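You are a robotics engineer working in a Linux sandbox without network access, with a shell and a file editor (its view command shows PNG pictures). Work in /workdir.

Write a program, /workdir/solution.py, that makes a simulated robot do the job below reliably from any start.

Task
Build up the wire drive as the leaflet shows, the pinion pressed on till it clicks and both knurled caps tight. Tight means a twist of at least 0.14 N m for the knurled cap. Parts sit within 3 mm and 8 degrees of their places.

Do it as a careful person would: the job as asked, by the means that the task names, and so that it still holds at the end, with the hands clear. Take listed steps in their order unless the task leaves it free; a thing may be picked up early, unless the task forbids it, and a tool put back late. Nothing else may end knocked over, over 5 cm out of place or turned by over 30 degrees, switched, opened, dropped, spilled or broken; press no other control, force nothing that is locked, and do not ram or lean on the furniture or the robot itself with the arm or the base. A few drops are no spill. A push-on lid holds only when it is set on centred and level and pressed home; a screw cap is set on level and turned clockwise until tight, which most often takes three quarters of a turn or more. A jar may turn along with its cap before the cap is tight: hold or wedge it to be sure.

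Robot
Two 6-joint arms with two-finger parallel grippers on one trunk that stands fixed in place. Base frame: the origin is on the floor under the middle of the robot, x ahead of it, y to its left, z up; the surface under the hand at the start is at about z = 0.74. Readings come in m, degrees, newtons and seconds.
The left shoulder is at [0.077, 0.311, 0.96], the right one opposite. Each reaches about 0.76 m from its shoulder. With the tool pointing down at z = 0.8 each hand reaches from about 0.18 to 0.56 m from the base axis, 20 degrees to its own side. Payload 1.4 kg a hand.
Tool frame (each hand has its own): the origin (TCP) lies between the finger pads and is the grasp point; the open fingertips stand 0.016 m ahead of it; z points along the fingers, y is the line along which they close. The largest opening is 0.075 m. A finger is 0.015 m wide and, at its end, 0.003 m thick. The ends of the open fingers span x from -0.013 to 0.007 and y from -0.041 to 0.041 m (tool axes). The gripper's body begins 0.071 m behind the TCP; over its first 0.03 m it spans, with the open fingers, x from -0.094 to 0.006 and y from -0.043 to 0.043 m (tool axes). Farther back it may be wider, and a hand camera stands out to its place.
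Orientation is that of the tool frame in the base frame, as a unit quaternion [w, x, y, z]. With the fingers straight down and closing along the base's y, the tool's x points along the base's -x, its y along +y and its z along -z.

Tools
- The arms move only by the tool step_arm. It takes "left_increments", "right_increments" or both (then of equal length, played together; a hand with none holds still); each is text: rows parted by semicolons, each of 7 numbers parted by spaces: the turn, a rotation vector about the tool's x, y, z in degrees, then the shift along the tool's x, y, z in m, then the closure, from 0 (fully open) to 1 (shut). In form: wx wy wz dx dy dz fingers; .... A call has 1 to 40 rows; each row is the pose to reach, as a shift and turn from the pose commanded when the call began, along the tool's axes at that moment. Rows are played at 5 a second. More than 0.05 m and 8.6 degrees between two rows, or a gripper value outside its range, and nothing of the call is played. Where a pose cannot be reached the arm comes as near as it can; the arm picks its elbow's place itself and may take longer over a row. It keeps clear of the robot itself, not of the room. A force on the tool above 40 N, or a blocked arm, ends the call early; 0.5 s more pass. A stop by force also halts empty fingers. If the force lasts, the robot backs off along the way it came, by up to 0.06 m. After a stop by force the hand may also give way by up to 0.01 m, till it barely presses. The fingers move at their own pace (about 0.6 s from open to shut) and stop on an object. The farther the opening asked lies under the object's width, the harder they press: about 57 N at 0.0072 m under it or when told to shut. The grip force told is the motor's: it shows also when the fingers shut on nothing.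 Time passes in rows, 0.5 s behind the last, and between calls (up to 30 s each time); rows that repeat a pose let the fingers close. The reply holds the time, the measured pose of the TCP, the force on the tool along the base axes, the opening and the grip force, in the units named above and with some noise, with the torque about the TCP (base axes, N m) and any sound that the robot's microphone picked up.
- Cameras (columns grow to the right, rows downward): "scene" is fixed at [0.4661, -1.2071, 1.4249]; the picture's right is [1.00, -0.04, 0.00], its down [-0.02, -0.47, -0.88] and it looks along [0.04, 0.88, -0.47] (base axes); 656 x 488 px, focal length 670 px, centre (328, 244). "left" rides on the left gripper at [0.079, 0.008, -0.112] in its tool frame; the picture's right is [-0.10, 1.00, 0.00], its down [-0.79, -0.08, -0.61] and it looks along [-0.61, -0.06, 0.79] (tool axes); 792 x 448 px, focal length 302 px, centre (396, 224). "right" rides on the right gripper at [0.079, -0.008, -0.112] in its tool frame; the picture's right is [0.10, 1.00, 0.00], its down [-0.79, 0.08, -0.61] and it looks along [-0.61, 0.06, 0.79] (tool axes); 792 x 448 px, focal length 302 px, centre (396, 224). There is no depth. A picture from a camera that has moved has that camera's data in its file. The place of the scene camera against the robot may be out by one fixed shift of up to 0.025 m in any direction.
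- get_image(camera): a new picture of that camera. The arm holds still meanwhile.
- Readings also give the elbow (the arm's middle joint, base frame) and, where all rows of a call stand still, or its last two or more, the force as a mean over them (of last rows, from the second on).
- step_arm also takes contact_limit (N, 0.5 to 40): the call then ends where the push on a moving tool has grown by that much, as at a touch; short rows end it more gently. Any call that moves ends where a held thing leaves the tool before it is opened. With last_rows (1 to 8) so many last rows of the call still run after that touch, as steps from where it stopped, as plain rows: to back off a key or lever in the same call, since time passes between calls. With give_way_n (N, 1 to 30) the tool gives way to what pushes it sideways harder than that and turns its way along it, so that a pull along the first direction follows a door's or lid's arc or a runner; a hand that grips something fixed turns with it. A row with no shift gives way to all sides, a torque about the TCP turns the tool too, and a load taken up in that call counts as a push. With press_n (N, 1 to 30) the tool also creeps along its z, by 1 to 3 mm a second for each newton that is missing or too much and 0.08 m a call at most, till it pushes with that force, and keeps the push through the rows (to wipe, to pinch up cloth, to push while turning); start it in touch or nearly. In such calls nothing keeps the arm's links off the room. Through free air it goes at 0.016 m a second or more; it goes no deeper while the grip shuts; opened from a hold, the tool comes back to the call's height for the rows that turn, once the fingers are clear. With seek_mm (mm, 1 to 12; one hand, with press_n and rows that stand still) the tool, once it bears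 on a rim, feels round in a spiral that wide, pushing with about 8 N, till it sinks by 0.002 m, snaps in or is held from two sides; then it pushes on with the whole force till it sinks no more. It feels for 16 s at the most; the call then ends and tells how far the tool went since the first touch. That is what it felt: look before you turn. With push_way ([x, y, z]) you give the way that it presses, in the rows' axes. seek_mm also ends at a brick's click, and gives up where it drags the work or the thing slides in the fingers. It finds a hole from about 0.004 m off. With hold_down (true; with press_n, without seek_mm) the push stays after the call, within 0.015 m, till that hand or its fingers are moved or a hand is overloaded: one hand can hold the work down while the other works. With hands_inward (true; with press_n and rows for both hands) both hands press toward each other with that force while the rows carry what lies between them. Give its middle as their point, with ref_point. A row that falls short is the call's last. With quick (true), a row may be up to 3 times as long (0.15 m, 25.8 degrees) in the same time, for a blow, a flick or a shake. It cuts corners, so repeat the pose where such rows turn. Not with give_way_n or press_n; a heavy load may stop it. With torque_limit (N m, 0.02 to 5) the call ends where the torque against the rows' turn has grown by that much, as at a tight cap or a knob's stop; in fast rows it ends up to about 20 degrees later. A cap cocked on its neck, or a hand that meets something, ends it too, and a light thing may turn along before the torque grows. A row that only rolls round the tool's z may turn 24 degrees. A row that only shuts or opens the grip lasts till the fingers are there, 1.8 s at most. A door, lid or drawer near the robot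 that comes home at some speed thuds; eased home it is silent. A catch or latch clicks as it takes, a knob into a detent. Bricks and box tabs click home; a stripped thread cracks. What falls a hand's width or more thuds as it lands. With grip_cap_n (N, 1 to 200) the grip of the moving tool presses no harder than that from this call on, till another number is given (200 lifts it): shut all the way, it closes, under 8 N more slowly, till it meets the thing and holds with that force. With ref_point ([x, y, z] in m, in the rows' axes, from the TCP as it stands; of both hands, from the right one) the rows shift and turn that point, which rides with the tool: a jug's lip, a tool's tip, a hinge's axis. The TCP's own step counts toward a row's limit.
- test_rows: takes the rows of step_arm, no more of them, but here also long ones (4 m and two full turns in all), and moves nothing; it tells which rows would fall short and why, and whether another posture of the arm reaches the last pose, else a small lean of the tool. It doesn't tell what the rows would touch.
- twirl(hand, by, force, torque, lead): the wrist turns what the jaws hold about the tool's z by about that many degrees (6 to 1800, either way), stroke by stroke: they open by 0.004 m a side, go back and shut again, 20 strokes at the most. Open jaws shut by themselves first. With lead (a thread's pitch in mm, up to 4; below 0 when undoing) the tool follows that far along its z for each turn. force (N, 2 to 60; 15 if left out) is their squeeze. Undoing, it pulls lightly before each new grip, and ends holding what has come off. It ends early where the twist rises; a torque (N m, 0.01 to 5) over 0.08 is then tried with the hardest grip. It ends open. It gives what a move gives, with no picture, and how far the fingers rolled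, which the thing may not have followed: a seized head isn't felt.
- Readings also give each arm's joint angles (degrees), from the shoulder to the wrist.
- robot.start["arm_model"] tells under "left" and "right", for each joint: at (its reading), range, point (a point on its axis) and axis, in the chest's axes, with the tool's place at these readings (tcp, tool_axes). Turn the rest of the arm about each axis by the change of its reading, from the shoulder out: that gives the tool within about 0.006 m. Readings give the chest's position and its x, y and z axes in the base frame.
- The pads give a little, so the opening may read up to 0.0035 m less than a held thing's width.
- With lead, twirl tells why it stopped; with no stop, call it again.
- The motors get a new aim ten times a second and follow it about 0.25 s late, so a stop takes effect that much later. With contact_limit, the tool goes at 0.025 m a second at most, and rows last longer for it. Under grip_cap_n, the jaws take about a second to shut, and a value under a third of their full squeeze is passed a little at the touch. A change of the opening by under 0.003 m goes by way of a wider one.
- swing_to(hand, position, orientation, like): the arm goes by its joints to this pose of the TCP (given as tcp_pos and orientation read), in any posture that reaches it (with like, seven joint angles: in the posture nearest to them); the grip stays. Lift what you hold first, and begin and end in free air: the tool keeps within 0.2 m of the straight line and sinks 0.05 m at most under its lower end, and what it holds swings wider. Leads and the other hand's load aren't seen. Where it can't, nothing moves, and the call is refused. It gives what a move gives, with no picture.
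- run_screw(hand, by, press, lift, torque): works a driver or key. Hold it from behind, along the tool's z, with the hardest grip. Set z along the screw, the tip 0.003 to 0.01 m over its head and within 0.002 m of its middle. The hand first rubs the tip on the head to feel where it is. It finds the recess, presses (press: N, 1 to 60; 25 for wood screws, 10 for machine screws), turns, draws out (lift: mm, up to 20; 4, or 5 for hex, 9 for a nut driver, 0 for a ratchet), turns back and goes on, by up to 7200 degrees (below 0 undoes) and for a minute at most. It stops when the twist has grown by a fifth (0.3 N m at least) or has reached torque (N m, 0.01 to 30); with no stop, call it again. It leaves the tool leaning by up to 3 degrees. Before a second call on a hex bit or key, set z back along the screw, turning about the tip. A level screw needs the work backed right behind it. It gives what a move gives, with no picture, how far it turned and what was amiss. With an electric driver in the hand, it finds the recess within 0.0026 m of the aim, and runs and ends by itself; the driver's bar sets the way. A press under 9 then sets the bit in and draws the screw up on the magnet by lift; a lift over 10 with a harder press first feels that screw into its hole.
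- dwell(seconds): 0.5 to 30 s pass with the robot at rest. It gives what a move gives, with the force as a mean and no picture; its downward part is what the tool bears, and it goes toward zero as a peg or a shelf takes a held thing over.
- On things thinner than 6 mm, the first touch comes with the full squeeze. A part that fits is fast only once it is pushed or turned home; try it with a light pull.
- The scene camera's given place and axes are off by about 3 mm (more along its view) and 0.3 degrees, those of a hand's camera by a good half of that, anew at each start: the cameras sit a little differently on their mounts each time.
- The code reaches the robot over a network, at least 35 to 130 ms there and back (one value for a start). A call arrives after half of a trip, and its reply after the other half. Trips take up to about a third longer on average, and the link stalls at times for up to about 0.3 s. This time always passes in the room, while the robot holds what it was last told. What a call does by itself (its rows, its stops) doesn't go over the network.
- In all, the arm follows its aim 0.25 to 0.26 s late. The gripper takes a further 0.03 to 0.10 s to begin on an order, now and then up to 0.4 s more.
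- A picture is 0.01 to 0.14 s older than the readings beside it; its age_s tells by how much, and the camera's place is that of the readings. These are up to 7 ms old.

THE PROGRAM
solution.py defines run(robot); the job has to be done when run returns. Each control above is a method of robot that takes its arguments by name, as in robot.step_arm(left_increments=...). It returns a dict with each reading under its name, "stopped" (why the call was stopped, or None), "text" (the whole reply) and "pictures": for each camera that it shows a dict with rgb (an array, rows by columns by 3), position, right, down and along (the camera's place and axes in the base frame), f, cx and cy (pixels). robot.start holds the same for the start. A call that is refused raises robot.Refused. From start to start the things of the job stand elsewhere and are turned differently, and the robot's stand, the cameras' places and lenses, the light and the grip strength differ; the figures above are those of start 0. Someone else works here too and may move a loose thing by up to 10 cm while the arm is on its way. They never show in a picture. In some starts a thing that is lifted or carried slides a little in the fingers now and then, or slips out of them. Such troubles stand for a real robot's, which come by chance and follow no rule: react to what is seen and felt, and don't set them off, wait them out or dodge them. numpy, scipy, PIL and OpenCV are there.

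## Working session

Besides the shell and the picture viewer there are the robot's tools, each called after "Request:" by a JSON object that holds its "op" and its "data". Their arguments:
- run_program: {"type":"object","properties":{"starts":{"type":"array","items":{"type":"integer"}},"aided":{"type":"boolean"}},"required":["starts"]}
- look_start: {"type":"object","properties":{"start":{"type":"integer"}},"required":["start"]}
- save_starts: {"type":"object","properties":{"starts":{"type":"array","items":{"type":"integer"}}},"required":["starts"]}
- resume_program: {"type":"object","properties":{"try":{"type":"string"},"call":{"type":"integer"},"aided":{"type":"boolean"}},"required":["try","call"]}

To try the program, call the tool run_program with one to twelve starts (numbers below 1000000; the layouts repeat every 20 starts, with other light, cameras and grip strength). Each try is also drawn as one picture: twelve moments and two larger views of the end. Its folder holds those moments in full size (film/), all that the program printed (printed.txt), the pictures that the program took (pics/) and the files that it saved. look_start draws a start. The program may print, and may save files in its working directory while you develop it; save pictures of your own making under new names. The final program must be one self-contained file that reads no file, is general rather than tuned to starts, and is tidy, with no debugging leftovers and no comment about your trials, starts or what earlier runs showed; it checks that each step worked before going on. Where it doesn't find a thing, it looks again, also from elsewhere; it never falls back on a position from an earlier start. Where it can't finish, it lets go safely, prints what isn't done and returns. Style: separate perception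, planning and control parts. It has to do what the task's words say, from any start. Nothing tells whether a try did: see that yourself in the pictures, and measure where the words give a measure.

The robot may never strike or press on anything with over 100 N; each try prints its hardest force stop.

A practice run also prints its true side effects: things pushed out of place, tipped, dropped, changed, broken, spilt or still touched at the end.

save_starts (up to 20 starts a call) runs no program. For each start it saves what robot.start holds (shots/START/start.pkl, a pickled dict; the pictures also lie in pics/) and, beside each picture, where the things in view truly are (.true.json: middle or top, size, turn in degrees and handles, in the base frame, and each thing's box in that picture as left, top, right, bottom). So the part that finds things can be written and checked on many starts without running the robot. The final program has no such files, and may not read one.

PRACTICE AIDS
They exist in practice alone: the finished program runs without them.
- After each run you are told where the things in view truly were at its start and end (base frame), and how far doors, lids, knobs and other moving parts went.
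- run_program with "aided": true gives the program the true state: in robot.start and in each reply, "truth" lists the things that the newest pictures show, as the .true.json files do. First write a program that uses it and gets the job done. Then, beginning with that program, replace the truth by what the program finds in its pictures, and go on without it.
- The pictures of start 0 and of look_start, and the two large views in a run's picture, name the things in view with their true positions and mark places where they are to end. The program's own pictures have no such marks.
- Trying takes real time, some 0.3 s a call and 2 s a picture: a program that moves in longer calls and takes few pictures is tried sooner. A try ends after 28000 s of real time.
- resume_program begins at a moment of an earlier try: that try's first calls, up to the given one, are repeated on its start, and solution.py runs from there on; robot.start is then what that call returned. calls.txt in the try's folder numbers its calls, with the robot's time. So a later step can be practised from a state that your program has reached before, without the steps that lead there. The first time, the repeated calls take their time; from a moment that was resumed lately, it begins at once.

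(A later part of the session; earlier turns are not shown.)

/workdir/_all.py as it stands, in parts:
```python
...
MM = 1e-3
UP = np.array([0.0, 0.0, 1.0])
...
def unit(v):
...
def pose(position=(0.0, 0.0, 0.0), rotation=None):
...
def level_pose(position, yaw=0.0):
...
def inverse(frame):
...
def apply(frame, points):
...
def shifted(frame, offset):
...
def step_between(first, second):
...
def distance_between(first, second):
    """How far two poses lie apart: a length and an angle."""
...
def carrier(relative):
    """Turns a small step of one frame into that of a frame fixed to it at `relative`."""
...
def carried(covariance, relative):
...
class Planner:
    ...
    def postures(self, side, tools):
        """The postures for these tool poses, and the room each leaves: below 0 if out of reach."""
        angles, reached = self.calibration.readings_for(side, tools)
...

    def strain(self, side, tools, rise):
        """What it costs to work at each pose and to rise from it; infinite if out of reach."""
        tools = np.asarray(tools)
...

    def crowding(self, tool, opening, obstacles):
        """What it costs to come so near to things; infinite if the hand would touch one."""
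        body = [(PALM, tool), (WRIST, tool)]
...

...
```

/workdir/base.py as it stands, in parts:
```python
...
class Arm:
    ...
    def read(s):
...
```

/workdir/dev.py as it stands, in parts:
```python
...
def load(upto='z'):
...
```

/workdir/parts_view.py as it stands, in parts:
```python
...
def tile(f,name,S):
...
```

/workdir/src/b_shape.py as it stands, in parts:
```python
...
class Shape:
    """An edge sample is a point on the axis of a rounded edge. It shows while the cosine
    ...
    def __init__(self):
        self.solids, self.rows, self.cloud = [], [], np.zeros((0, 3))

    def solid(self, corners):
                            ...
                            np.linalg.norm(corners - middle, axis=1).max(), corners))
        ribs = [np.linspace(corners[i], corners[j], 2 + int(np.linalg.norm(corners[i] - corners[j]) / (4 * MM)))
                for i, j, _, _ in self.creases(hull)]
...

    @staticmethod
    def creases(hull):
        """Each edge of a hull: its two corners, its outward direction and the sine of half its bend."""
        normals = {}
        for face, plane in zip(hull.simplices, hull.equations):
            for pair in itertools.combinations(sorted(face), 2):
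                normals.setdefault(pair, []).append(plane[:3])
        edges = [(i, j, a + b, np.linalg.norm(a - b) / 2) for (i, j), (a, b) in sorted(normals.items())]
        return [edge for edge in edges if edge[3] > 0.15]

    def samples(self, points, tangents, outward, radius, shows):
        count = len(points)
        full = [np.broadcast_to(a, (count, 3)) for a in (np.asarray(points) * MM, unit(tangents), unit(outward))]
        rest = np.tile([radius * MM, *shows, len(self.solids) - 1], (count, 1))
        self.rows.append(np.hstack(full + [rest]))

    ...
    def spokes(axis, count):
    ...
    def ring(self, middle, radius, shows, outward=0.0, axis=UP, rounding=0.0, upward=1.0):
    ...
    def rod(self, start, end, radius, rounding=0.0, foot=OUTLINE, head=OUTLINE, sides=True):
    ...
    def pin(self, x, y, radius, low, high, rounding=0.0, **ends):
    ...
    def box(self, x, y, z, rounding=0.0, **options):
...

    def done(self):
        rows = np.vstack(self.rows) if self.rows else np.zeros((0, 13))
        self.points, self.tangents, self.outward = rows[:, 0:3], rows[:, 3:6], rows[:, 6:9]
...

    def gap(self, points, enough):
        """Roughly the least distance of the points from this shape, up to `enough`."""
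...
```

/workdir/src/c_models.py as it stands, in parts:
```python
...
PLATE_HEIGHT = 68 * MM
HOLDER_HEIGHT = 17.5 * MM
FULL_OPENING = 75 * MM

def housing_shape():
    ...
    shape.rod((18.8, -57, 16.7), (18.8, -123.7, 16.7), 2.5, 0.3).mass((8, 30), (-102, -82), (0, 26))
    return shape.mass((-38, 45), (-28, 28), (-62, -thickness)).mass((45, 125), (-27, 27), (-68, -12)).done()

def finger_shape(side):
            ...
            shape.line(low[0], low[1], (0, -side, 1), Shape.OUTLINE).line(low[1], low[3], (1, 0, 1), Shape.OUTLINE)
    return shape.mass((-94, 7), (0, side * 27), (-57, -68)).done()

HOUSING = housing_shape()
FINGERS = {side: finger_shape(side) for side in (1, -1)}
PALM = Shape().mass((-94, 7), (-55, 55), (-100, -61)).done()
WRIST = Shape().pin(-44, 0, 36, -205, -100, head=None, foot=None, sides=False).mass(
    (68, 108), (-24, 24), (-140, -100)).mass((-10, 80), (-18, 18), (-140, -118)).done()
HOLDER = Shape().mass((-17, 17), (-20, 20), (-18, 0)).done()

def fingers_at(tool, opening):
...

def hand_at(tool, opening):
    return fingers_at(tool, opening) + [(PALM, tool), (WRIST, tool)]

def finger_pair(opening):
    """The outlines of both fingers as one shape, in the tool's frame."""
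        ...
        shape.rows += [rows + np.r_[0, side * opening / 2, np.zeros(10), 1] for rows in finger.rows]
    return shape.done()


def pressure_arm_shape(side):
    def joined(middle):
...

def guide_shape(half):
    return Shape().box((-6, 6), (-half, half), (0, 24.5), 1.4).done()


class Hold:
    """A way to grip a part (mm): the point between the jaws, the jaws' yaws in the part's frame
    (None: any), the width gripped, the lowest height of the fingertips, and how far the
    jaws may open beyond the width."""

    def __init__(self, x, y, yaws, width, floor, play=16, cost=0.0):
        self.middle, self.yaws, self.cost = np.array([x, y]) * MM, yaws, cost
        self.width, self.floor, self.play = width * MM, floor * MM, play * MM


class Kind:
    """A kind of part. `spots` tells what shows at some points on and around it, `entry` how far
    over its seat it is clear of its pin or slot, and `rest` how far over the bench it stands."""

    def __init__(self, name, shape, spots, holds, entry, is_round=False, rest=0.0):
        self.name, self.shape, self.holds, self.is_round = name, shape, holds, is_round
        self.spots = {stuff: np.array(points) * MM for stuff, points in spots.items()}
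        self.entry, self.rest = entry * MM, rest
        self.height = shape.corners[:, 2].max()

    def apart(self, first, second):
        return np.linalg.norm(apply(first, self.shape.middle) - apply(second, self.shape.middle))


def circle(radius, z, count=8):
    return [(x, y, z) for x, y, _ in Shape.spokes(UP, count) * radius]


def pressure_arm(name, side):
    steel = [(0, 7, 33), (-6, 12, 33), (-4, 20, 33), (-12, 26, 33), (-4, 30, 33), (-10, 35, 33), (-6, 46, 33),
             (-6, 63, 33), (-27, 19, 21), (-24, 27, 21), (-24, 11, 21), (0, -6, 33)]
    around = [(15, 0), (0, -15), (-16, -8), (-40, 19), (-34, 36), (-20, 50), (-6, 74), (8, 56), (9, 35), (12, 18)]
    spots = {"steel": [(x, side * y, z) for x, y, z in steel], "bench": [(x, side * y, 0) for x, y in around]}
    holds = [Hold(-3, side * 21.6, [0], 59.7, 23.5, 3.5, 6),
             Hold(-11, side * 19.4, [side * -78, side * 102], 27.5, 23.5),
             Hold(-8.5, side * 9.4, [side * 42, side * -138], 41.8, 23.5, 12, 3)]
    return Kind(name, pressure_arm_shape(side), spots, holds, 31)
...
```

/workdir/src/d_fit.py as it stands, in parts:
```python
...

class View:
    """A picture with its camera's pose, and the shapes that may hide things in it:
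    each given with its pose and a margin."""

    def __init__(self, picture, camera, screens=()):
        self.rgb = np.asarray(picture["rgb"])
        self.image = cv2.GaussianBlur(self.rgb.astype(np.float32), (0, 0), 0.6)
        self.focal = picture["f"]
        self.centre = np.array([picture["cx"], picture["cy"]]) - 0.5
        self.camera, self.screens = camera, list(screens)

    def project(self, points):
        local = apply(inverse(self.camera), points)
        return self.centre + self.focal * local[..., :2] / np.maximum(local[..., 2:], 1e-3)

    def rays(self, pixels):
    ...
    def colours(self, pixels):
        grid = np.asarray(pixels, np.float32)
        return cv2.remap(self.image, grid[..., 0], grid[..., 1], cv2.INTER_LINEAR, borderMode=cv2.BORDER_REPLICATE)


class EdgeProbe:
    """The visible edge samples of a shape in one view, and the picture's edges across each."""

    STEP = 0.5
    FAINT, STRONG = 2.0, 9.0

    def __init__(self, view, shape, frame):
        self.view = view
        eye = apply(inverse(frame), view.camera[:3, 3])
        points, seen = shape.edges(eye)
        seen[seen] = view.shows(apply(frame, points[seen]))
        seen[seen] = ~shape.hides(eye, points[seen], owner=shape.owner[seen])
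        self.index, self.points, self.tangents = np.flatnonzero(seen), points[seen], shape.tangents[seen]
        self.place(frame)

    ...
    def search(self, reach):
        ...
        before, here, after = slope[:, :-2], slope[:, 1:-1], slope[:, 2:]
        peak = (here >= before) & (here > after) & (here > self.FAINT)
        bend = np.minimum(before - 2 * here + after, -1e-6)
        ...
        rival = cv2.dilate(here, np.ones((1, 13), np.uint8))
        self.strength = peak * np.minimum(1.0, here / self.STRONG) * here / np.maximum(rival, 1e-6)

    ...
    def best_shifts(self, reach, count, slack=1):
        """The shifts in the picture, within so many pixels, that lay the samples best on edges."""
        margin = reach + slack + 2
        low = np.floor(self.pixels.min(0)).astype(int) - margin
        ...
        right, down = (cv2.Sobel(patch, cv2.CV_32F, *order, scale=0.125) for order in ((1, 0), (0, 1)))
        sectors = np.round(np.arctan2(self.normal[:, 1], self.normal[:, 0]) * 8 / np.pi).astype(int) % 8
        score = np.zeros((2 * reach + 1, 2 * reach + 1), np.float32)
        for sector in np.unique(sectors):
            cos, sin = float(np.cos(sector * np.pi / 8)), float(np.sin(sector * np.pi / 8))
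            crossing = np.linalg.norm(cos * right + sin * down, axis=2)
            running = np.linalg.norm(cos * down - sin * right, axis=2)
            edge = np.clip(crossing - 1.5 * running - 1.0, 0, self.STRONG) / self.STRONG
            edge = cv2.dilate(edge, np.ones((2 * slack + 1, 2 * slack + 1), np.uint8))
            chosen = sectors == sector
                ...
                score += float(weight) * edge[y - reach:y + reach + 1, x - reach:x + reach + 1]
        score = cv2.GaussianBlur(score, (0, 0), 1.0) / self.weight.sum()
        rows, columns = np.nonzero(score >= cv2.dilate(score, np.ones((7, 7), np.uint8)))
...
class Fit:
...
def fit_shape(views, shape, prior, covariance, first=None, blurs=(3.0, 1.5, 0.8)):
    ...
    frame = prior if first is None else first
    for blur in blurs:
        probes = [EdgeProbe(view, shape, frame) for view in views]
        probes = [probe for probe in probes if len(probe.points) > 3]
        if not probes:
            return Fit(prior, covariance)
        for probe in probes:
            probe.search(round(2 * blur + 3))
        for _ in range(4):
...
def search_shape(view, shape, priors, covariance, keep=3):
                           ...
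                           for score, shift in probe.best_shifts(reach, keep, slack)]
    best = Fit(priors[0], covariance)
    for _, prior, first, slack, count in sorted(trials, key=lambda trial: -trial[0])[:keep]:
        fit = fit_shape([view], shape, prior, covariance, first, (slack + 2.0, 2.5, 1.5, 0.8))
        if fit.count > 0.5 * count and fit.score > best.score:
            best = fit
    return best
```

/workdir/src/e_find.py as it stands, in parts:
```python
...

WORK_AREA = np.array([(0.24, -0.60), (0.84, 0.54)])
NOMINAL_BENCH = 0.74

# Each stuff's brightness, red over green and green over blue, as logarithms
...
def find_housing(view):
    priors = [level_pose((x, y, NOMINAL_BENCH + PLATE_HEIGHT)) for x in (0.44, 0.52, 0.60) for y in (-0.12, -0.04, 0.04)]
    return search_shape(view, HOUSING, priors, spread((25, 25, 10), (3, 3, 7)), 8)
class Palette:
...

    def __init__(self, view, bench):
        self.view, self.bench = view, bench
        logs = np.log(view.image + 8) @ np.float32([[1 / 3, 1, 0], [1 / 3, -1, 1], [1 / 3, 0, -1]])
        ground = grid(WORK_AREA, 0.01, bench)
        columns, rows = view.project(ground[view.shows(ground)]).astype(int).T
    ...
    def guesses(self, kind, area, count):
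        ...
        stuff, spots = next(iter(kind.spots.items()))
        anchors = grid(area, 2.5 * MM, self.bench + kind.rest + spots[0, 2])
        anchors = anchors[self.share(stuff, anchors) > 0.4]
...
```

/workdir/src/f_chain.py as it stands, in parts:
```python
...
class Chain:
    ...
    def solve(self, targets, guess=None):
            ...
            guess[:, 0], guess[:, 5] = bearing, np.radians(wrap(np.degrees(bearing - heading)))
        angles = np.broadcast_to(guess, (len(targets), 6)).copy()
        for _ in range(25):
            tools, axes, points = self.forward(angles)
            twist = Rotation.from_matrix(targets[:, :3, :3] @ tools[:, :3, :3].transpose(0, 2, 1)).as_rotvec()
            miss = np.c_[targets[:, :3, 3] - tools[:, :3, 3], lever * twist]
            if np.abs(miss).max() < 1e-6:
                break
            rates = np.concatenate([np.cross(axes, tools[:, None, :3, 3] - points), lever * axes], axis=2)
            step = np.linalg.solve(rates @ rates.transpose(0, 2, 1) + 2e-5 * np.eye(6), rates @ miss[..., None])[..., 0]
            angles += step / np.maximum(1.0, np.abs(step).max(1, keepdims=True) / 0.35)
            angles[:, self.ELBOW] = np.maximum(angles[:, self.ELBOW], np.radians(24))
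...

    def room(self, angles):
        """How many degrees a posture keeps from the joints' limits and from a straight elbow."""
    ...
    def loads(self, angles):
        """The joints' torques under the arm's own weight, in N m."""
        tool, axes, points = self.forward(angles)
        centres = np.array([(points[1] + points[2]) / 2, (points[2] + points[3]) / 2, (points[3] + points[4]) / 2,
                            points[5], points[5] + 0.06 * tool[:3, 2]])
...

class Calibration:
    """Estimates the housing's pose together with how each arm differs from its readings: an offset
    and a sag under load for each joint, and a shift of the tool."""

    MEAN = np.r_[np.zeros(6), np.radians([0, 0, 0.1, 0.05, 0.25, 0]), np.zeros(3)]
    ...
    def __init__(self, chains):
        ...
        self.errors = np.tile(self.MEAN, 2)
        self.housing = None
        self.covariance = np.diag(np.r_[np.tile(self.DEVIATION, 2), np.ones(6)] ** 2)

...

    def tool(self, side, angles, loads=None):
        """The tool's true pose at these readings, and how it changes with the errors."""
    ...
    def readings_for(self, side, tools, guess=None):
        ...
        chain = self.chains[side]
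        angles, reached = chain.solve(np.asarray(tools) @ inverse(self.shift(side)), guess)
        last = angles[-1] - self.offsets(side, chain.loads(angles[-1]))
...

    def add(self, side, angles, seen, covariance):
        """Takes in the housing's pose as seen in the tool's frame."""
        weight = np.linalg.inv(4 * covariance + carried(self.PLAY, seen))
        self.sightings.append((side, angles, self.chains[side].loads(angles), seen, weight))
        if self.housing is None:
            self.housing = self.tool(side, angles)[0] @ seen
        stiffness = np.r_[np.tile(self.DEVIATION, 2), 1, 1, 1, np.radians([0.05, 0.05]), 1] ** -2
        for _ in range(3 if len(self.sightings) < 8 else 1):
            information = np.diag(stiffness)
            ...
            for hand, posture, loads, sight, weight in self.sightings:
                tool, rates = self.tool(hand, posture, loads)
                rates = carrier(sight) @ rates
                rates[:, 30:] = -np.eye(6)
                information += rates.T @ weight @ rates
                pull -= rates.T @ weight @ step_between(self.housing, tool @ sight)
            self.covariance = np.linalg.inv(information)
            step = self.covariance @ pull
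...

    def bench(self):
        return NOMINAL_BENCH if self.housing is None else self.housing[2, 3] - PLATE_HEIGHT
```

View /workdir/v/a.png

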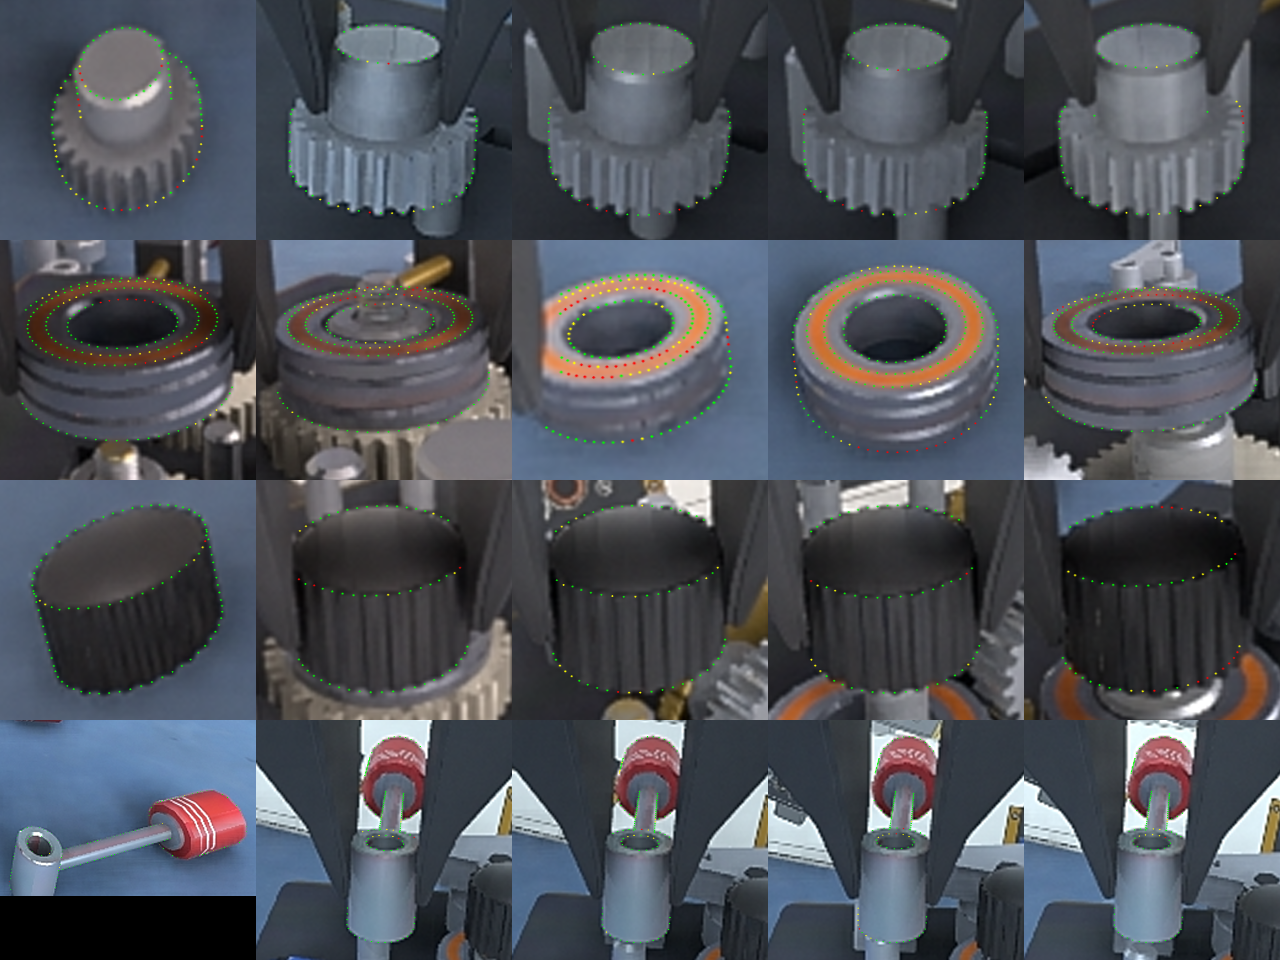

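```bash
cd /workdir; cp -r src src_v1; python - <<'E'
import re
def sub(p,a,b):
    s=open(p).read();assert a in s,(p,a);open(p,'w').write(s.replace(a,b))
def cut(p,a,b,new):
    s=open(p).read();i=s.index(a);j=s.index(b,i) if b else len(s);open(p,'w').write(s[:i]+new+s[j:])

# shapes
p='src/b_shape.py'
sub(p,"self.solids, self.rows, self.cloud = [], [], np.zeros((0, 3))","self.solids, self.rows = [], []")
cut(p,"        ribs = [","        return self\n","")
sub(p,'''    def done(self):
''','''    @staticmethod
    def skin(corners, spacing):
        """Points spread over the faces of a hull."""
        points = []
        for a, b, c in corners[ConvexHull(corners).simplices]:
            count = 1 + int(np.linalg.norm([b - a, c - a, c - b], axis=1).max() / spacing)
            u, v = np.triu_indices(count + 1)
            points.append(a + (np.outer(v - u, b - a) + np.outer(u, c - a)) / count)
        points = np.vstack(points)
        return np.vstack([corners, points[np.unique(np.round(points / spacing), axis=0, return_index=True)[1]]])

    def done(self, spacing=4):
        self.cloud = np.vstack([self.skin(solid[3], spacing * MM) for solid in self.solids])
''')
cut(p,"    def gap(self",None,'''    def gap(self, points):
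        """Roughly the least distance of the points from this shape; below 0 if one lies within."""
        return min((points @ planes[:, :3].T + planes[:, 3]).max(1).min() for planes, *_ in self.solids)

    def meets(self, here, other, there):
        """Whether this shape and another overlap by more than a millimetre."""
        if np.linalg.norm(apply(here, self.middle) - apply(there, other.middle)) > self.size + other.size:
            return False
        return other.gap(apply(inverse(there) @ here, self.cloud)) < -1 * MM


''')

# models
p='src/c_models.py'
sub(p,"FULL_OPENING = 75 * MM","BENCH = -PLATE_HEIGHT\nFULL_OPENING = 75 * MM")
sub(p,"(-68, -12)).done()","(-68, -12)).done(20)")
sub(p,"(-57, -68)).done()","(-57, -68)).done(3.5)")
sub(p,"(-100, -61)).done()","(-100, -61)).done(7)")
sub(p,"(-140, -118)).done()","(-140, -118)).done(8)")
sub(p,"(-20, 20), (-18, 0)).done()","(-31, 31), (-17.5, 0)).done(20)")
sub(p,"    return shape.done()\n\n\ndef pressure_arm_shape","    return shape.done(50)\n\n\ndef pressure_arm_shape")
cut(p,"def hand_at(","def finger_pair",'''def hand_cloud(opening):
    fingers = [apply(frame, shape.cloud) for shape, frame in fingers_at(np.eye(4), opening)]
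    return np.vstack(fingers + [PALM.cloud, WRIST.cloud])


''')
cut(p,"def guide_shape(",None,'''def guide_shape(half):
    body = Shape().box((-6, 6), (-half, half), (0, 24.7), 1.0)
    return body.box((-3, 3), (-6.8, 6.8), (-7, 0), bare=lambda middle: middle[2] > -1).done()


def toothed_shape(radius, height):
    disc = Shape().pin(0, 0, radius, 0, height, head=None, foot=None)
    return disc.ring((0, 0, height), radius - 0.1, Shape.OUTLINE, 1).ring((0, 0, 0), radius - 0.1, Shape.OUTLINE, 1, upward=-1)


class Hold:
    """A way to grip a part (mm): the point between the pads, the hand's yaws in the part's frame,
    the width gripped, and how much wider the jaws may open."""

    def __init__(self, middle, yaws, width, play=16, cost=0.0):
        self.middle, self.yaws, self.cost = np.array(middle) * MM, yaws, cost
        self.width, self.play = width * MM, play * MM


class Kind:
    """A kind of part. `spots` tells what shows at some points on and around it, `entry` how far
    over its seat it meets its pin or slot, and `rest` how far over the bench it stands."""

    def __init__(self, name, shape, spots, holds, entry, is_round=False, rest=0.0):
        self.name, self.shape, self.holds, self.is_round = name, shape, holds, is_round
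        self.spots = {stuff: np.array(points) * MM for stuff, points in spots.items()}
        self.entry, self.rest = entry * MM, rest
        self.height = shape.corners[:, 2].max()


def circle(radius, z, count=8):
    return [(x, y, z) for x, y, _ in Shape.spokes(UP, count) * radius]


def pressure_arm(name, side):
    steel = [(0, 7, 33), (-6, 12, 33), (-4, 20, 33), (-12, 26, 33), (-4, 30, 33), (-10, 35, 33), (-6, 46, 33),
             (-6, 63, 33), (-27, 19, 21), (-24, 27, 21), (-24, 11, 21), (0, -6, 33)]
    around = [(15, 0), (0, -15), (-16, -8), (-40, 19), (-34, 36), (-20, 50), (-6, 74), (8, 56), (9, 35), (12, 18)]
    spots = {"steel": [(x, side * y, z) for x, y, z in steel], "bench": [(x, side * y, 0) for x, y in around]}
    holds = [Hold((-3.5, side * 21.6, 29.5), [0, 180], 59.7, 3.5, 6),
             Hold((-11, side * 19.4, 29.5), [side * -78, side * 102], 27.5),
             Hold((-8.5, side * 9.4, 29.5), [side * 42, side * -138], 41.8, 12, 3)]
    return Kind(name, pressure_arm_shape(side), spots, holds, 31)


def guide(name, half, stuff):
    spots = {stuff: [(x, y, z) for x in (-3, 3) for y in (-7, 0, 7) for z in (8, 22)],
             "wood": [(x, y, 0) for x, y in ((-12, 0), (12, 0), (0, -17), (0, 17))]}
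    holds = [Hold((0, 0, 18), [0, 180], 2 * half), Hold((0, 0, 22), [0, 180], 2 * half, cost=3),
             Hold((0, 0, 18), [90, -90], 12)]
    return Kind(name, guide_shape(half), spots, holds, 7, rest=HOLDER_HEIGHT)


PINION = Kind("pinion", toothed_shape(14.65, 8.5).pin(0, 0, 9, 8.5, 19.7, foot=None, head=None)
              .ring((0, 0, 20.85), 8, Shape.PAINT).done(),
              {"steel": circle(4, 21, 4) + circle(11, 8.5), "bench": circle(21, 0)},
              [Hold((0, 0, 17), [0], 18)], 14, True)
GEAR = Kind("drive gear", toothed_shape(21.93, 8.9).pin(0, 0, 9.15, 8.9, 22, 1.2, foot=Shape.NOOK)
            .ring((0, 0, 22), 5.05, Shape.PAINT).done(), {"cream": circle(16, 9, 12), "bench": circle(28, 0)},
            [Hold((0, 0, 17.5), [0], 18)], 29.5, True)
ROLL = Kind("feed roll", Shape().pin(0, 0, 18.55, -0.3, 12, 1.5).ring((0, 0, 12), 12.8, Shape.PAINT)
            .ring((0, 0, 12), 15.9, Shape.PAINT).ring((0, 0, 11.4), 9.3, Shape.PAINT).done(),
            {"orange": circle(14.5, 12, 12), "bench": circle(25, 0)}, [Hold((0, 0, 8.5), [0], 37, 14)], 13, True)
CAP = Kind("knurled cap", Shape().pin(0, 0, 13, -0.1, 15.7, 0.2, head=Shape.CREASE).done(),
           {"black": circle(9, 15, 6) + circle(9, 4, 6), "bench": circle(19, 0)}, [Hold((0, 0, 10), [0], 26)], 7.5, True)
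BLUE_GUIDE, BRASS_GUIDE = guide("blue wire guide", 9.9, "blue"), guide("brass wire guide", 10.9, "brass")
INLET_ARM, OUTLET_ARM = pressure_arm("inlet pressure arm", 1), pressure_arm("outlet pressure arm", -1)
TENSIONER = Kind("tensioner", Shape().pin(0, 0, 8, 0, 21.3, 0.3).ring((0, 0, 21.3), 4.2, Shape.PAINT)
                 .rod((8, 0, 10.7), (64.2, 0, 10.7), 2.9, foot=None, head=None)
                 .rod((64.2, 0, 10.7), (96.4, 0, 10.7), 10.75, 2.5).done(),
                 {"red": [(x, y, 13) for x in (84, 92) for y in (-5, 5)],
                  "steel": [(x, 0, 11) for x in (-4, 4, 16, 28, 40, 52)],
                  "bench": [(x, y, 0) for x, y in ((-15, 0), (20, -11), (20, 11), (45, -11), (45, 11), (105, 0))]},
                 [Hold((34, 0, 11), [0, 180], 6), Hold((0, 0, 14), range(-60, 61, 10), 16, cost=8)], 21)

# The leaflet's steps: a kind of part, and where its origin sits on the housing (mm).
STEPS = [(PINION, (-14, 0, 0)), (GEAR, (0, 32, 0)), (GEAR, (0, -32, 0)), (ROLL, (0, 32, 9)), (ROLL, (0, -32, 9)),
         (BLUE_GUIDE, (18.8, 92, 0)), (BRASS_GUIDE, (18.8, 0, 0)), (CAP, (0, 32, 22)), (CAP, (0, -32, 22)),
         (INLET_ARM, (52, 13, 0)), (OUTLET_ARM, (52, -13, 0)), (TENSIONER, (-10, 68, 15)), (TENSIONER, (-10, -68, 15))]


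''')

# fitting: cached edge maps, fewer probes
p='src/d_fit.py'
sub(p,"        self.camera, self.screens = camera, list(screens)\n","        self.camera, self.screens, self.edge_maps = camera, list(screens), {}\n")
sub(p,'''borderMode=cv2.BORDER_REPLICATE)
''','''borderMode=cv2.BORDER_REPLICATE)

    def edge_map(self, sector, slack):
        """How strong an edge lies within `slack` pixels, across one of eight directions; with a rim."""
        if not self.edge_maps:
            right, down = (cv2.Sobel(self.image, cv2.CV_32F, *order, scale=0.125) for order in ((1, 0), (0, 1)))
            xx, xy, yy = (cv2.transform(a * b, np.ones((1, 3))) for a, b in ((right, right), (right, down), (down, down)))
            angles = np.arange(8) * np.pi / 8
            slopes = [np.sqrt(np.abs(c * c * xx + 2 * c * s * xy + s * s * yy))
                      for c, s in zip(np.cos(angles).tolist(), np.sin(angles).tolist())]
            for k, crossing in enumerate(slopes):
                edge = np.clip((crossing - 1.5 * slopes[k - 4] - 1.0) / STRONG_EDGE, 0, 1)
                self.edge_maps[k, 0] = np.pad(edge, self.RIM)
        if (sector, slack) not in self.edge_maps:
            self.edge_maps[sector, slack] = cv2.dilate(self.edge_maps[sector, 0], np.ones((2 * slack + 1,) * 2, np.uint8))
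        return self.edge_maps[sector, slack]
''')
sub(p,'''a margin."""

''','''a margin."""

    RIM = 2 * WIDEST_SEARCH

''')
sub(p,"class View:","FAINT_EDGE, STRONG_EDGE = 2.0, 9.0\nWIDEST_SEARCH = 60\n\n\nclass View:")
sub(p,"    FAINT, STRONG = 2.0, 9.0\n","");sub(p,"self.FAINT","FAINT_EDGE");sub(p,"here / self.STRONG","here / STRONG_EDGE")
cut(p,"        margin = reach + slack + 2","        score = cv2.GaussianBlur",'''        sectors = np.round(np.arctan2(self.normal[:, 1], self.normal[:, 0]) * 8 / np.pi).astype(int) % 8
        maps, side = [self.view.edge_map(sector, slack) for sector in range(8)], 2 * reach + 1
        corners = np.round(self.pixels).astype(int) + View.RIM - reach
        corners = np.clip(corners, 0, np.array(maps[0].shape[::-1]) - side)
        score = np.zeros((side, side), np.float32)
        for (x, y), sector, weight in zip(corners.tolist(), sectors, self.weight.tolist()):
            score += weight * maps[sector][y:y + side, x:x + side]
''')
sub(p,"4, 60))","4, WIDEST_SEARCH))")
sub(p,'''    for blur in blurs:
        probes = [EdgeProbe(view, shape, frame) for view in views]
        probes = [probe for probe in probes if len(probe.points) > 3]
        if not probes:
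            return Fit(prior, covariance)
        for probe in probes:
''','''    probed = None
    for blur in blurs:
        if probed is None or np.any(np.array(distance_between(probed, frame)) > (1.5 * MM, 1.5)):
            probed, probes = frame, [EdgeProbe(view, shape, frame) for view in views]
            probes = [probe for probe in probes if len(probe.points) > 3]
            if not probes:
                return Fit(prior, covariance)
        for probe in probes:
            probe.place(frame)
''')
sub(p,'''    best = Fit(priors[0], covariance)
    for _, prior, first, slack, count in sorted(trials, key=lambda trial: -trial[0])[:keep]:
''','''    best = Fit(priors[0], covariance)
    trials.sort(key=lambda trial: -trial[0])
    for score, prior, first, slack, count in trials[:keep]:
        if score < 0.75 * trials[0][0]:
            break
''')

# calibration in the housing's frame
p='src/f_chain.py'
cut(p,"        centres = np.array","class Calibration",'''        arm = (points[..., 1:4, :] + points[..., 2:5, :]) / 2
        wrist = points[..., 5:, :] + np.array([[0], [0.06]]) * tool[..., None, :3, 2]
        levers = np.concatenate([arm, wrist], axis=-2)[..., None, :, :] - points[..., None, :]
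        masses = np.triu(np.ones((6, 5)), -1) * (1.4, 1.0, 0.45, 0.4, 0.6)
        return np.sum(np.cross(np.sum(levers * masses[..., None], axis=-2), -9.81 * UP) * axes, axis=-1)


''')
sub(p,'''an offset
    and a sag under load for each joint, and a shift of the tool."""''','''an offset
    and a sag under load for each joint, and a shift of the tool. It takes and gives poses in the
    housing's frame; until that is sighted, the middle of the search area stands in for it."""''')
sub(p,"        self.housing = None\n","        self.housing = level_pose(SEARCH_MIDDLE)\n")
sub(p,"self.covariance = np.diag(np.r_[np.tile(self.DEVIATION, 2), np.ones(6)] ** 2)","self.covariance = None")
cut(p,"    def tool(self, side, angles, loads=None)","        tool, axes",'''    def tools(self, side, angles):
        """The tool's true poses at these readings."""
        chain = self.chains[side]
        return inverse(self.housing) @ chain.tool(angles + self.offsets(side, chain.loads(angles))) @ self.shift(side)

    def sensitivity(self, side, angles, loads):
        """The tool's true pose in the base frame, and how it changes with the errors."""
''')
cut(p,"        angles, reached = chain.solve(np.asarray(tools)",'    def add(','''        angles, reached = chain.solve(self.housing @ np.asarray(tools) @ inverse(self.shift(side)), guess)
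        return angles - self.offsets(side, chain.loads(angles - self.offsets(side, chain.loads(angles)))), reached

    def doubt(self, side, angles):
        """The covariance of the housing's pose as seen from the tool."""
        tool, rates = self.sensitivity(side, angles, self.chains[side].loads(angles))
        seen = inverse(tool) @ self.housing
        rates = carrier(seen) @ rates
        rates[:, 30:] = -np.eye(6)
        return rates @ self.covariance @ rates.T + carried(self.PLAY, seen)

''')
sub(p,'''        self.sightings.append((side, angles, self.chains[side].loads(angles), seen, weight))
        if self.housing is None:
            self.housing = self.tool(side, angles)[0] @ seen
''','''        if not self.sightings:
            self.housing = self.housing @ self.tools(side, angles) @ seen
        self.sightings.append((side, angles, self.chains[side].loads(angles), seen, weight))
''')
sub(p,'''self.tool(hand, posture, loads)
                rates = carrier(sight) @ rates
                rates[:, 30:] = -np.eye(6)
                information += rates.T @ weight @ rates
                pull -= rates.T @ weight @ step_between(self.housing, tool @ sight)
''','''self.sensitivity(hand, posture, loads)
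                rates, miss = carrier(sight) @ rates, step_between(self.housing, tool @ sight)
                rates[:, 30:] = -np.eye(6)
                if round_:
                    weight = weight / max(1.0, miss @ weight @ miss / 20)
                information += rates.T @ weight @ rates
                pull -= rates.T @ weight @ miss
''')
sub(p,"for _ in range(3 if len(self.sightings) < 8 else 1):","for round_ in range(3 if len(self.sightings) < 14 else 2):")
cut(p,"\n    def bench(self)",None,"\n\n")
sub(p,'''        angles = np.broadcast_to(guess, (len(targets), 6)).copy()
        for _ in range(25):
            tools, axes, points = self.forward(angles)
            twist = Rotation.from_matrix(targets[:, :3, :3] @ tools[:, :3, :3].transpose(0, 2, 1)).as_rotvec()
            miss = np.c_[targets[:, :3, 3] - tools[:, :3, 3], lever * twist]
            if np.abs(miss).max() < 1e-6:
                break
''','''        postures, open_ = np.broadcast_to(guess, (len(targets), 6)).copy(), np.arange(len(targets))
        for _ in range(16):
            tools, axes, points = self.forward(postures[open_])
            twist = np.cross(tools[:, :3, :3], targets[open_, :3, :3], axis=1).sum(2) / 2
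            miss = np.c_[targets[open_, :3, 3] - tools[:, :3, 3], lever * twist]
''')
cut(p,"            angles += step /","    def room",'''            postures[open_] += step / np.maximum(1.0, np.abs(step).max(1, keepdims=True) / 0.4)
            postures[:, self.ELBOW] = np.maximum(postures[:, self.ELBOW], np.radians(22))
            open_ = open_[np.abs(miss).max(1) > 2e-5]
            if not len(open_):
                break
        return postures, np.abs(self.tool(postures) - targets).max((1, 2)) < 3e-4

''')

p='src/e_find.py'
sub(p,"WORK_AREA = np.array([(0.24, -0.60), (0.84, 0.54)])\nNOMINAL_BENCH = 0.74\n","SEARCH_MIDDLE = (0.52, -0.04, 0.74 + PLATE_HEIGHT)\nWORK_AREA = np.array([(-0.30, -0.56), (0.32, 0.60)])\n")
sub(p,"level_pose((x, y, NOMINAL_BENCH + PLATE_HEIGHT)) for x in (0.44, 0.52, 0.60) for y in (-0.12, -0.04, 0.04)","level_pose((x, y, 0)) for x in (-0.08, 0, 0.08) for y in (-0.08, 0, 0.08)")
sub(p,"def __init__(self, view, bench):\n        self.view, self.bench = view, bench","def __init__(self, view):\n        self.view = view")
sub(p,"0.01, bench)","0.01, BENCH)");sub(p,"self.bench +","BENCH +")
E
cat > src/g_plan.py <<'E'
# ----------------------------------------------------------------------------
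# Planning: what stands where, grips that suit both ends of a part's way,
# and paths around things. All poses are in the housing's frame.
# ----------------------------------------------------------------------------

PAD = np.array([0, 0, 11.5 * MM])
TILTS = (-30, -20, -10, 0, 8, 14, 20, 25, 30, 35, 40, 44)
LEAST_PLAY = 5 * MM
HOVER = 13 * MM


class Part:
    def __init__(self, kind, frame):
        self.kind, self.frame = kind, frame

    @property
    def middle(self):
        return apply(self.frame, self.kind.shape.middle)


class Scene:
    def __init__(self):
        self.loose, self.fitted, self.holders = [], [], []

    def things(self, without=None):
        """All that stands on the bench as (shape, pose), the housing first."""
        parts = [(part.kind.shape, part.frame) for part in self.loose + self.fitted if part is not without]
        return [(HOUSING, np.eye(4))] + [(HOLDER, frame) for frame in self.holders] + parts


class Terrain:
    """The heights of things on a millimetre grid, widened by several margins."""

    MARGINS = (1, 2, 3, 4, 6, 10, 15)
    CORNER = WORK_AREA[0]

    def __init__(self, things):
        heights = np.full(np.round((WORK_AREA[1] - self.CORNER) / MM).astype(int), BENCH, np.float32)
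        for shape, frame in things:
            for planes, _, _, corners in shape.solids:
                cells = (apply(frame, corners)[:, :2] - self.CORNER) / MM
                low, high = (np.clip(edge, 0, heights.shape).astype(int) for edge in (cells.min(0), cells.max(0) + 1))
                normals = planes[:, :3] @ frame[:3, :3].T
                places = (np.moveaxis(np.mgrid[low[0]:high[0], low[1]:high[1]], 0, -1) + 0.5) * MM + self.CORNER
                rises = np.where(np.abs(normals[:, 2]) < 1e-4, 1e-4, normals[:, 2])
                levels = (normals @ frame[:3, 3] - planes[:, 3] - places @ normals[:, :2].T) / rises
                top, bottom = levels[..., rises > 0].min(-1), levels[..., rises < 0].max(-1)
                patch = heights[low[0]:high[0], low[1]:high[1]]
                patch[...] = np.where(top > bottom, np.maximum(patch, top), patch)
        self.maps, self.highest = [], heights.max()
        for growth in np.diff((0,) + self.MARGINS):
            span = np.arange(-growth, growth + 1)
            reach = growth + (0.5 if len(self.maps) % 2 else 0.2)
            heights = cv2.dilate(heights, np.uint8(np.hypot(span, span[:, None]) <= reach))
            self.maps.append(heights)

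    def clearance(self, frames, cloud, above=np.inf):
        """The widest margin that the cloud keeps at each pose, in m; 0 if none.
        Upward it need keep no more than `above`."""
        points = np.float32(frames[:, None, :3, 3]) + np.float32(cloud) @ np.float32(frames[:, :3, :3]).transpose(0, 2, 1)
        owner, index = np.nonzero(points[..., 2] < self.highest + self.MARGINS[-1] * MM)
        points = points[owner, index]
        cells = np.clip(((points[:, :2] - self.CORNER) / MM).astype(int), 0, np.array(self.maps[0].shape) - 1)
        result, heights = np.full(len(frames), self.MARGINS[-1] * MM), points[:, 2]
        for level in reversed(range(len(self.MARGINS))):
            near = heights < self.maps[level][cells[:, 0], cells[:, 1]] + min(self.MARGINS[level] * MM, above)
            owner, cells, heights = owner[near], cells[near], heights[near]
            result[owner] = self.MARGINS[level - 1] * MM if level else 0.0
        return result


class Grip:
    """A hold with the hand's yaw and tilt, and so the tool's pose in the part's frame."""

    def __init__(self, hold, yaw, tilt):
        self.hold, self.yaw, self.tilt = hold, yaw, tilt
        rotation = tool_rotation(yaw, tilt)
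        self.tool = pose(hold.middle - rotation @ PAD, rotation)


class Move:
    """One hand takes a part with a grip, as if it stood at `source`, and brings it to `target`."""

    def __init__(self, side, grip, source, target, cost):
        self.side, self.grip, self.source, self.target, self.cost = side, grip, source, target, cost


def backed_off(tools, distance):
    """Tool poses drawn back, half along the vertical and half along their fingers."""
    result = np.array(tools)
    result[..., :3, 3] += distance * unit(UP - result[..., :3, 2])
    return result


def spun(kind, frame, step=10):
    """The poses in which a part looks as it does in this one."""
    return np.array([frame @ level_pose((0, 0, 0), spin) for spin in (range(0, 360, step) if kind.is_round else [0])])


class Planner:
    def __init__(self, calibration):
        self.calibration = calibration

    def postures(self, side, tools):
        """The postures for these tool poses, and the room each leaves: below 0 if out of reach."""
        angles, reached = self.calibration.readings_for(side, tools)
        return angles, np.where(reached, self.calibration.chains[side].room(angles), -99.0)

    def strain(self, side, tools, rise):
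        """What it costs to work at each pose and to rise from it; infinite if out of reach."""
        costs = np.full(len(tools), np.inf)
        slant = np.degrees(np.arccos(np.clip(-tools[:, 2, 2], -1, 1)))
        hopeful = np.flatnonzero(slant < 62)
        if len(hopeful):
            angles, room = self.postures(side, tools[hopeful])
            good = room >= 2
            hopeful, angles, room = hopeful[good], angles[good], room[good]
        if len(hopeful):
            room = np.minimum(room, self.postures(side, tools[hopeful] + pose(UP * rise) - np.eye(4))[1])
            wrist = np.degrees(np.abs(angles[:, 4:] - (np.pi / 2, 0))) @ (0.05, 0.02)
            costs[hopeful] = np.where(room < 2, np.inf, 0.8 * np.maximum(12 - room, 0) + wrist)
        return costs + 0.1 * slant + 0.3 * np.maximum(slant - 35, 0)

    @staticmethod
    def crowding(tools, opening, terrain):
        """What it costs to come so near to things; infinite if the hand would touch one."""
        cloud = hand_cloud(opening)
        body = cloud[:, 2] < -45 * MM
        free = terrain.clearance(tools, cloud[body]) - 2 * MM
        for back in (0, 12 * MM, 25 * MM):
            free = np.minimum(free, terrain.clearance(backed_off(tools, back), cloud[~body], 0.8 * MM))
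        return np.where(free < 0.5 * MM, np.inf, 3.0 * np.maximum(4 - free / MM, 0))

    def costs(self, side, frames, grips, rise, terrain):
        """The cost of each grip at each pose of a part, as an array of grips by poses."""
        tools = (frames[None] @ np.array([grip.tool for grip in grips])[:, None]).reshape(-1, 4, 4)
        costs = self.strain(side, tools, rise)
        for hold in {grip.hold for grip in grips}:
            chosen = np.repeat([grip.hold is hold for grip in grips], len(frames)) & np.isfinite(costs)
            costs[chosen] += hold.cost / 2 + self.crowding(tools[chosen], hold.width + min(hold.play, LEAST_PLAY), terrain)
        return costs.reshape(len(grips), len(frames))

    def opening(self, tool, hold, terrain):
        """How wide to open: so that the fingers keep as far from the part as from its neighbours."""
        for play in np.arange(hold.play, LEAST_PLAY, -2 * MM):
            cloud = hand_cloud(hold.width + play)
            if terrain.clearance(tool[None], cloud[cloud[:, 2] > -45 * MM], 0.0)[0] >= min(play / 2, 3 * MM):
                return hold.width + play
        return hold.width + min(hold.play, LEAST_PLAY)

    def ends(self, kind, frame, rise, terrain):
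        """For each hand and grip that suits a part at this pose: the cost, and the pose as spun for it."""
        grips = GRIPS[kind]
        frames, ends = spun(kind, frame), {}
        for side in self.calibration.chains:
            for grip, costs in zip(grips, self.costs(side, frames, grips, rise, terrain)):
                if np.isfinite(costs.min()):
                    ends[side, grip] = costs.min(), frames[costs.argmin()]
        return ends

    @staticmethod
    def direct(takings, settings):
        """The cheapest move between two ends, or None."""
        moves = [Move(*key, takings[key][1], settings[key][1], takings[key][0] + settings[key][0])
                 for key in takings if key in settings]
        return min(moves, key=lambda move: move.cost, default=None)

    def relay(self, kind, takings, settings, spots, terrain):
        """The move to one of the spots on the bench that makes for the cheapest way in two moves, or None."""
        frames = np.array([level_pose(spot, yaw) for spot in spots for yaw in range(0, 360, 20)])

        def tables(ends):
            for side in self.calibration.chains:
                grips = sorted((grip for hand, grip in ends if hand == side), key=lambda grip: ends[side, grip][0])[:4]
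                for grip in grips:
                    yield (side, grip), ends[side, grip][0] + self.costs(side, frames, [grip], HOVER, terrain)[0]

        firsts, seconds = dict(tables(takings)), dict(tables(settings))
        if not firsts or not seconds:
            return None
        onward = np.min(list(seconds.values()), axis=0)
        if kind.is_round:
            onward = np.repeat(onward.reshape(len(spots), -1).min(1), len(frames) // len(spots))
        moves = []
        for key, costs in firsts.items():
            source = takings[key][1]
            costs = costs + onward + 20 * np.linalg.norm(frames[:, :3, 3] - source[:3, 3], axis=1)
            moves.append(Move(*key, source, frames[costs.argmin()], costs.min()))
        return min((move for move in moves if np.isfinite(move.cost)), key=lambda move: move.cost, default=None)

    def lifted(self, side, tool, height):
        """The posture with the tool raised, and drawn toward the shoulder if its reach calls for it."""
        shoulder = apply(inverse(self.calibration.housing), self.calibration.chains[side].shoulder)
        inward = unit((shoulder - tool[:3, 3]) * (1, 1, 0))
        angles, room = self.postures(side, [shifted(tool, UP * height + inward * pull) for pull in np.arange(0, 0.15, 0.01)])
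        return angles[np.argmax(room >= 0)] if np.any(room >= 0) else None

    def route(self, side, angles, goal, cloud, terrain, descent=0.0):
        """Postures that lead to the goal, clear of the terrain, or None. It rises no higher than it
        must, and comes down on the goal from `descent` above at least."""
        start = self.calibration.tools(side, angles)
        (last,), (room,) = self.postures(side, [goal])
        if room < -6:
            return None
        ends = np.array([start, goal])
        snug = terrain.clearance(ends, cloud)
        rises = (0.0, 0.02, 0.045, 0.08, 0.12, 0.17, 0.23)
        firsts = {rise: self.lifted(side, start, rise) if rise else angles for rise in rises}
        seconds = {rise: self.lifted(side, goal, max(rise, descent)) if rise + descent else last for rise in rises}

        def is_clear(first, second):
            steps = np.linspace(first, second, 2 + int(np.degrees(np.abs(second - first).max()) / 1.5))
            tools = self.calibration.tools(side, steps)
            away = np.linalg.norm(tools[:, None, :3, 3] - ends[:, :3, 3], axis=2)
            needed = np.minimum((snug - 2.5 * MM + 0.12 * away).min(1), 14 * MM)
            return np.all(terrain.clearance(tools, cloud) >= needed)

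        firsts = {rise: via for rise, via in firsts.items() if via is not None and is_clear(angles, via)}
        seconds = {rise: via for rise, via in seconds.items() if via is not None and is_clear(via, last)}
        for up, down in sorted(itertools.product(firsts, seconds), key=sum):
            if is_clear(firsts[up], seconds[down]):
                return np.array([firsts[up], seconds[down], last])
        return None


GRIPS = {kind: [Grip(hold, yaw, tilt) for hold in kind.holds for yaw in hold.yaws for tilt in TILTS] for kind, _ in STEPS}


E
cat > dev2.py <<'E'
from dev import *
np.set_printoptions(precision=1,suppress=True,linewidth=200)
KINDS=dict(pinion=PINION,gear=GEAR,roll=ROLL,cap=CAP,blue=BLUE_GUIDE,brass=BRASS_GUIDE,inlet=INLET_ARM,outlet=OUTLET_ARM,tensioner=TENSIONER)
HTRUE=pose((0.52,-0.05,0.808))
def tframe(t):
    k=[v for n,v in KINDS.items() if n in t['name']][0]
    yaw=0 if k.is_round else t['yaw']+90
    off={INLET_ARM:(0.0122,-0.0292),OUTLET_ARM:(0.0122,0.0292),TENSIONER:(-0.0445,0)}.get(k,(0,0))
    half={PINION:10.3,GEAR:11,ROLL:6,CAP:8.3,BLUE_GUIDE:8.7,BRASS_GUIDE:8.7,INLET_ARM:16.3,OUTLET_ARM:16.3,TENSIONER:11}[k]
    return k,inverse(HTRUE)@level_pose(t['centre'],yaw)@pose((*off,-half*MM))
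def tparts(truth): return [Part(*tframe(t)) for t in truth or () if any(n in t['name'] for n in KINDS)]
E
cat > t3.py <<'E'
from dev2 import *
L=pickle.load(open('layouts.pkl','rb'));start=pickle.load(open('runs/007_start0/start.pkl','rb'))
C=Calibration({s:Chain(start,s) for s in('left','right')});C.housing=HTRUE;P=Planner(C)
def nm(m): return '%s h%d y%d t%d c%.0f'%(m.side[0],[h for k in GRIPS if m.grip in GRIPS[k] for h in k.holds].index(m.grip.hold),m.grip.yaw,m.grip.tilt,m.cost) if m else 'NONE'
for n in map(int,sys.argv[1:]):
    S=Scene();S.loose=tparts(L[n]);S.holders=[p.frame for p in S.loose if p.kind.rest];o=[];t=time.time()
    for kind,pos in STEPS:
        seat=pose(np.array(pos)*MM);opts=[]
        for p in S.loose:
            if p.kind is kind:
                T=Terrain(S.things(p));a,b=P.ends(kind,p.frame,HOVER,T),P.ends(kind,seat,kind.entry+HOVER,T);opts.append((P.direct(a,b),p,a,b,T))
        if not opts: continue
        m,p,a,b,T=min(opts,key=lambda x:x[0].cost if x[0] else 999)
        s=kind.name.split()[0][:3]+kind.name.split()[-1][:1]+':'+nm(m)
        if not m or m.cost>30:
            spots=[x for x in grid(np.array([(-0.18,-0.36),(0.08,0.42)]),0.06,BENCH) if T.clearance(pose(x)[None],grid(np.array([(-.04,-.04),(.041,.041)]),0.01,0.005),0)[0]>0.01]
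            s+=' (%d/%d relay %s)'%(len(a),len(b),nm(P.relay(kind,a,b,spots,T)))
        o.append(s);S.loose.remove(p);p.frame=seat;S.fitted.append(p)
    print(n,'%.0fs'%(time.time()-t),' | '.join(o))
E
export OMP_NUM_THREADS=1 OPENBLAS_NUM_THREADS=1; UPTO=g timeout 550 python t3.py 0 1 4 5 6 10 13 18 19
```

```text
0 9s pinp:r h0 y0 t20 c4 | drig:l h0 y0 t25 c5 | drig:l h0 y0 t35 c7 | feer:r h0 y0 t30 c6 | feer:l h0 y0 t35 c7 | blug:r h0 y0 t35 c9 | brag:r h1 y0 t20 c12 | knuc:l h0 y0 t25 c5 | knuc:l h0 y0 t35 c7 | inla:r h2 y42 t30 c14 | outa:r h0 y0 t30 c14 | tent:r h1 y40 t25 c16 | tent:r h1 y30 t8 c14
1 9s pinp:r h0 y0 t-10 c7 | drig:l h0 y0 t25 c5 | drig:l h0 y0 t35 c7 | feer:l h0 y0 t25 c6 | feer:l h0 y0 t35 c7 | blug:r h0 y0 t35 c9 | brag:r h1 y0 t20 c12 | knuc:l h0 y0 t25 c5 | knuc:l h0 y0 t35 c7 | inla:r h2 y42 t30 c13 | outa:r h0 y0 t30 c14 | tent:r h0 y0 t35 c11 | tent:r h1 y60 t8 c12
4 13s pinp:r h0 y0 t25 c5 | drig:l h0 y0 t25 c5 | drig:l h0 y0 t35 c7 | feer:l h0 y0 t25 c6 | feer:l h0 y0 t35 c7 | blug:r h0 y0 t35 c9 | brag:r h1 y0 t20 c12 | knuc:l h0 y0 t25 c5 | knuc:l h0 y0 t35 c7 | inla:NONE (0/10 relay NONE) | outa:r h0 y0 t25 c13 | tent:r h0 y0 t35 c12 | tent:r h1 y60 t20 c14
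5 21s pinp:NONE (0/16 relay NONE) | drig:r h0 y0 t25 c5 | drig:l h0 y0 t35 c7 | feer:l h0 y0 t30 c7 | feer:l h0 y0 t35 c8 | blug:r h0 y0 t35 c9 | brag:r h1 y0 t20 c12 | knuc:l h0 y0 t25 c5 | knuc:l h0 y0 t40 c11 | inla:r h0 y0 t35 c15 | outa:r h0 y0 t25 c13 | tent:r h0 y0 t35 c12 | tent:r h0 y0 t25 c9
6 12s pinp:l h0 y0 t25 c5 | drig:l h0 y0 t25 c5 | drig:l h0 y0 t35 c7 | feer:r h0 y0 t20 c4 | feer:l h0 y0 t35 c7 | blug:r h0 y0 t35 c9 | brag:r h1 y0 t20 c12 | knuc:l h0 y0 t25 c5 | knuc:l h0 y0 t35 c7 | inla:r h0 y0 t44 c22 | outa:r h0 y0 t25 c13 | tent:r h0 y0 t35 c12 | tent:r h1 y60 t14 c13
10 10s pinp:l h0 y0 t25 c5 | drig:r h0 y0 t20 c5 | drig:l h0 y0 t35 c7 | feer:l h0 y0 t30 c7 | feer:l h0 y0 t35 c14 | blug:r h0 y0 t35 c9 | brag:r h1 y0 t20 c12 | knuc:l h0 y0 t25 c5 | knuc:l h0 y0 t35 c7 | inla:r h2 y42 t40 c24 | outa:r h0 y0 t35 c19 | tent:r h0 y0 t35 c12 | tent:r h1 y60 t8 c12
13 18s pinp:r h0 y0 t20 c4 | drig:l h0 y0 t25 c5 | drig:l h0 y0 t35 c7 | feer:l h0 y0 t25 c6 | feer:l h0 y0 t35 c7 | blug:r h0 y0 t35 c9 | brag:r h1 y0 t20 c12 | knuc:l h0 y0 t25 c5 | knuc:l h0 y0 t35 c7 | inla:r h2 y42 t30 c15 | outa:NONE (0/9 relay NONE) | tent:r h0 y0 t35 c11 | tent:r h1 y60 t8 c12
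18 13s pinp:r h0 y0 t14 c3 | drig:r h0 y0 t20 c5 | drig:l h0 y0 t35 c7 | feer:l h0 y0 t25 c6 | feer:l h0 y0 t35 c7 | blug:r h0 y0 t35 c9 | brag:r h1 y0 t20 c12 | knuc:l h0 y0 t25 c5 | knuc:l h0 y0 t35 c7 | inla:r h0 y0 t35 c15 | outa:NONE (0/9 relay NONE) | tent:r h0 y0 t35 c12 | tent:r h0 y0 t25 c9
19 13s pinp:NONE (0/16 relay NONE) | drig:r h0 y0 t25 c5 | drig:r h0 y0 t30 c6 | feer:l h0 y0 t25 c6 | feer:l h0 y0 t35 c9 | blug:r h0 y0 t35 c9 | brag:r h1 y0 t20 c12 | knuc:l h0 y0 t25 c5 | knuc:l h0 y0 t35 c7 | inla:r h0 y0 t35 c15 | outa:r h0 y0 t40 c19 | tent:r h0 y0 t35 c12 | tent:r h0 y0 t25 c9
```

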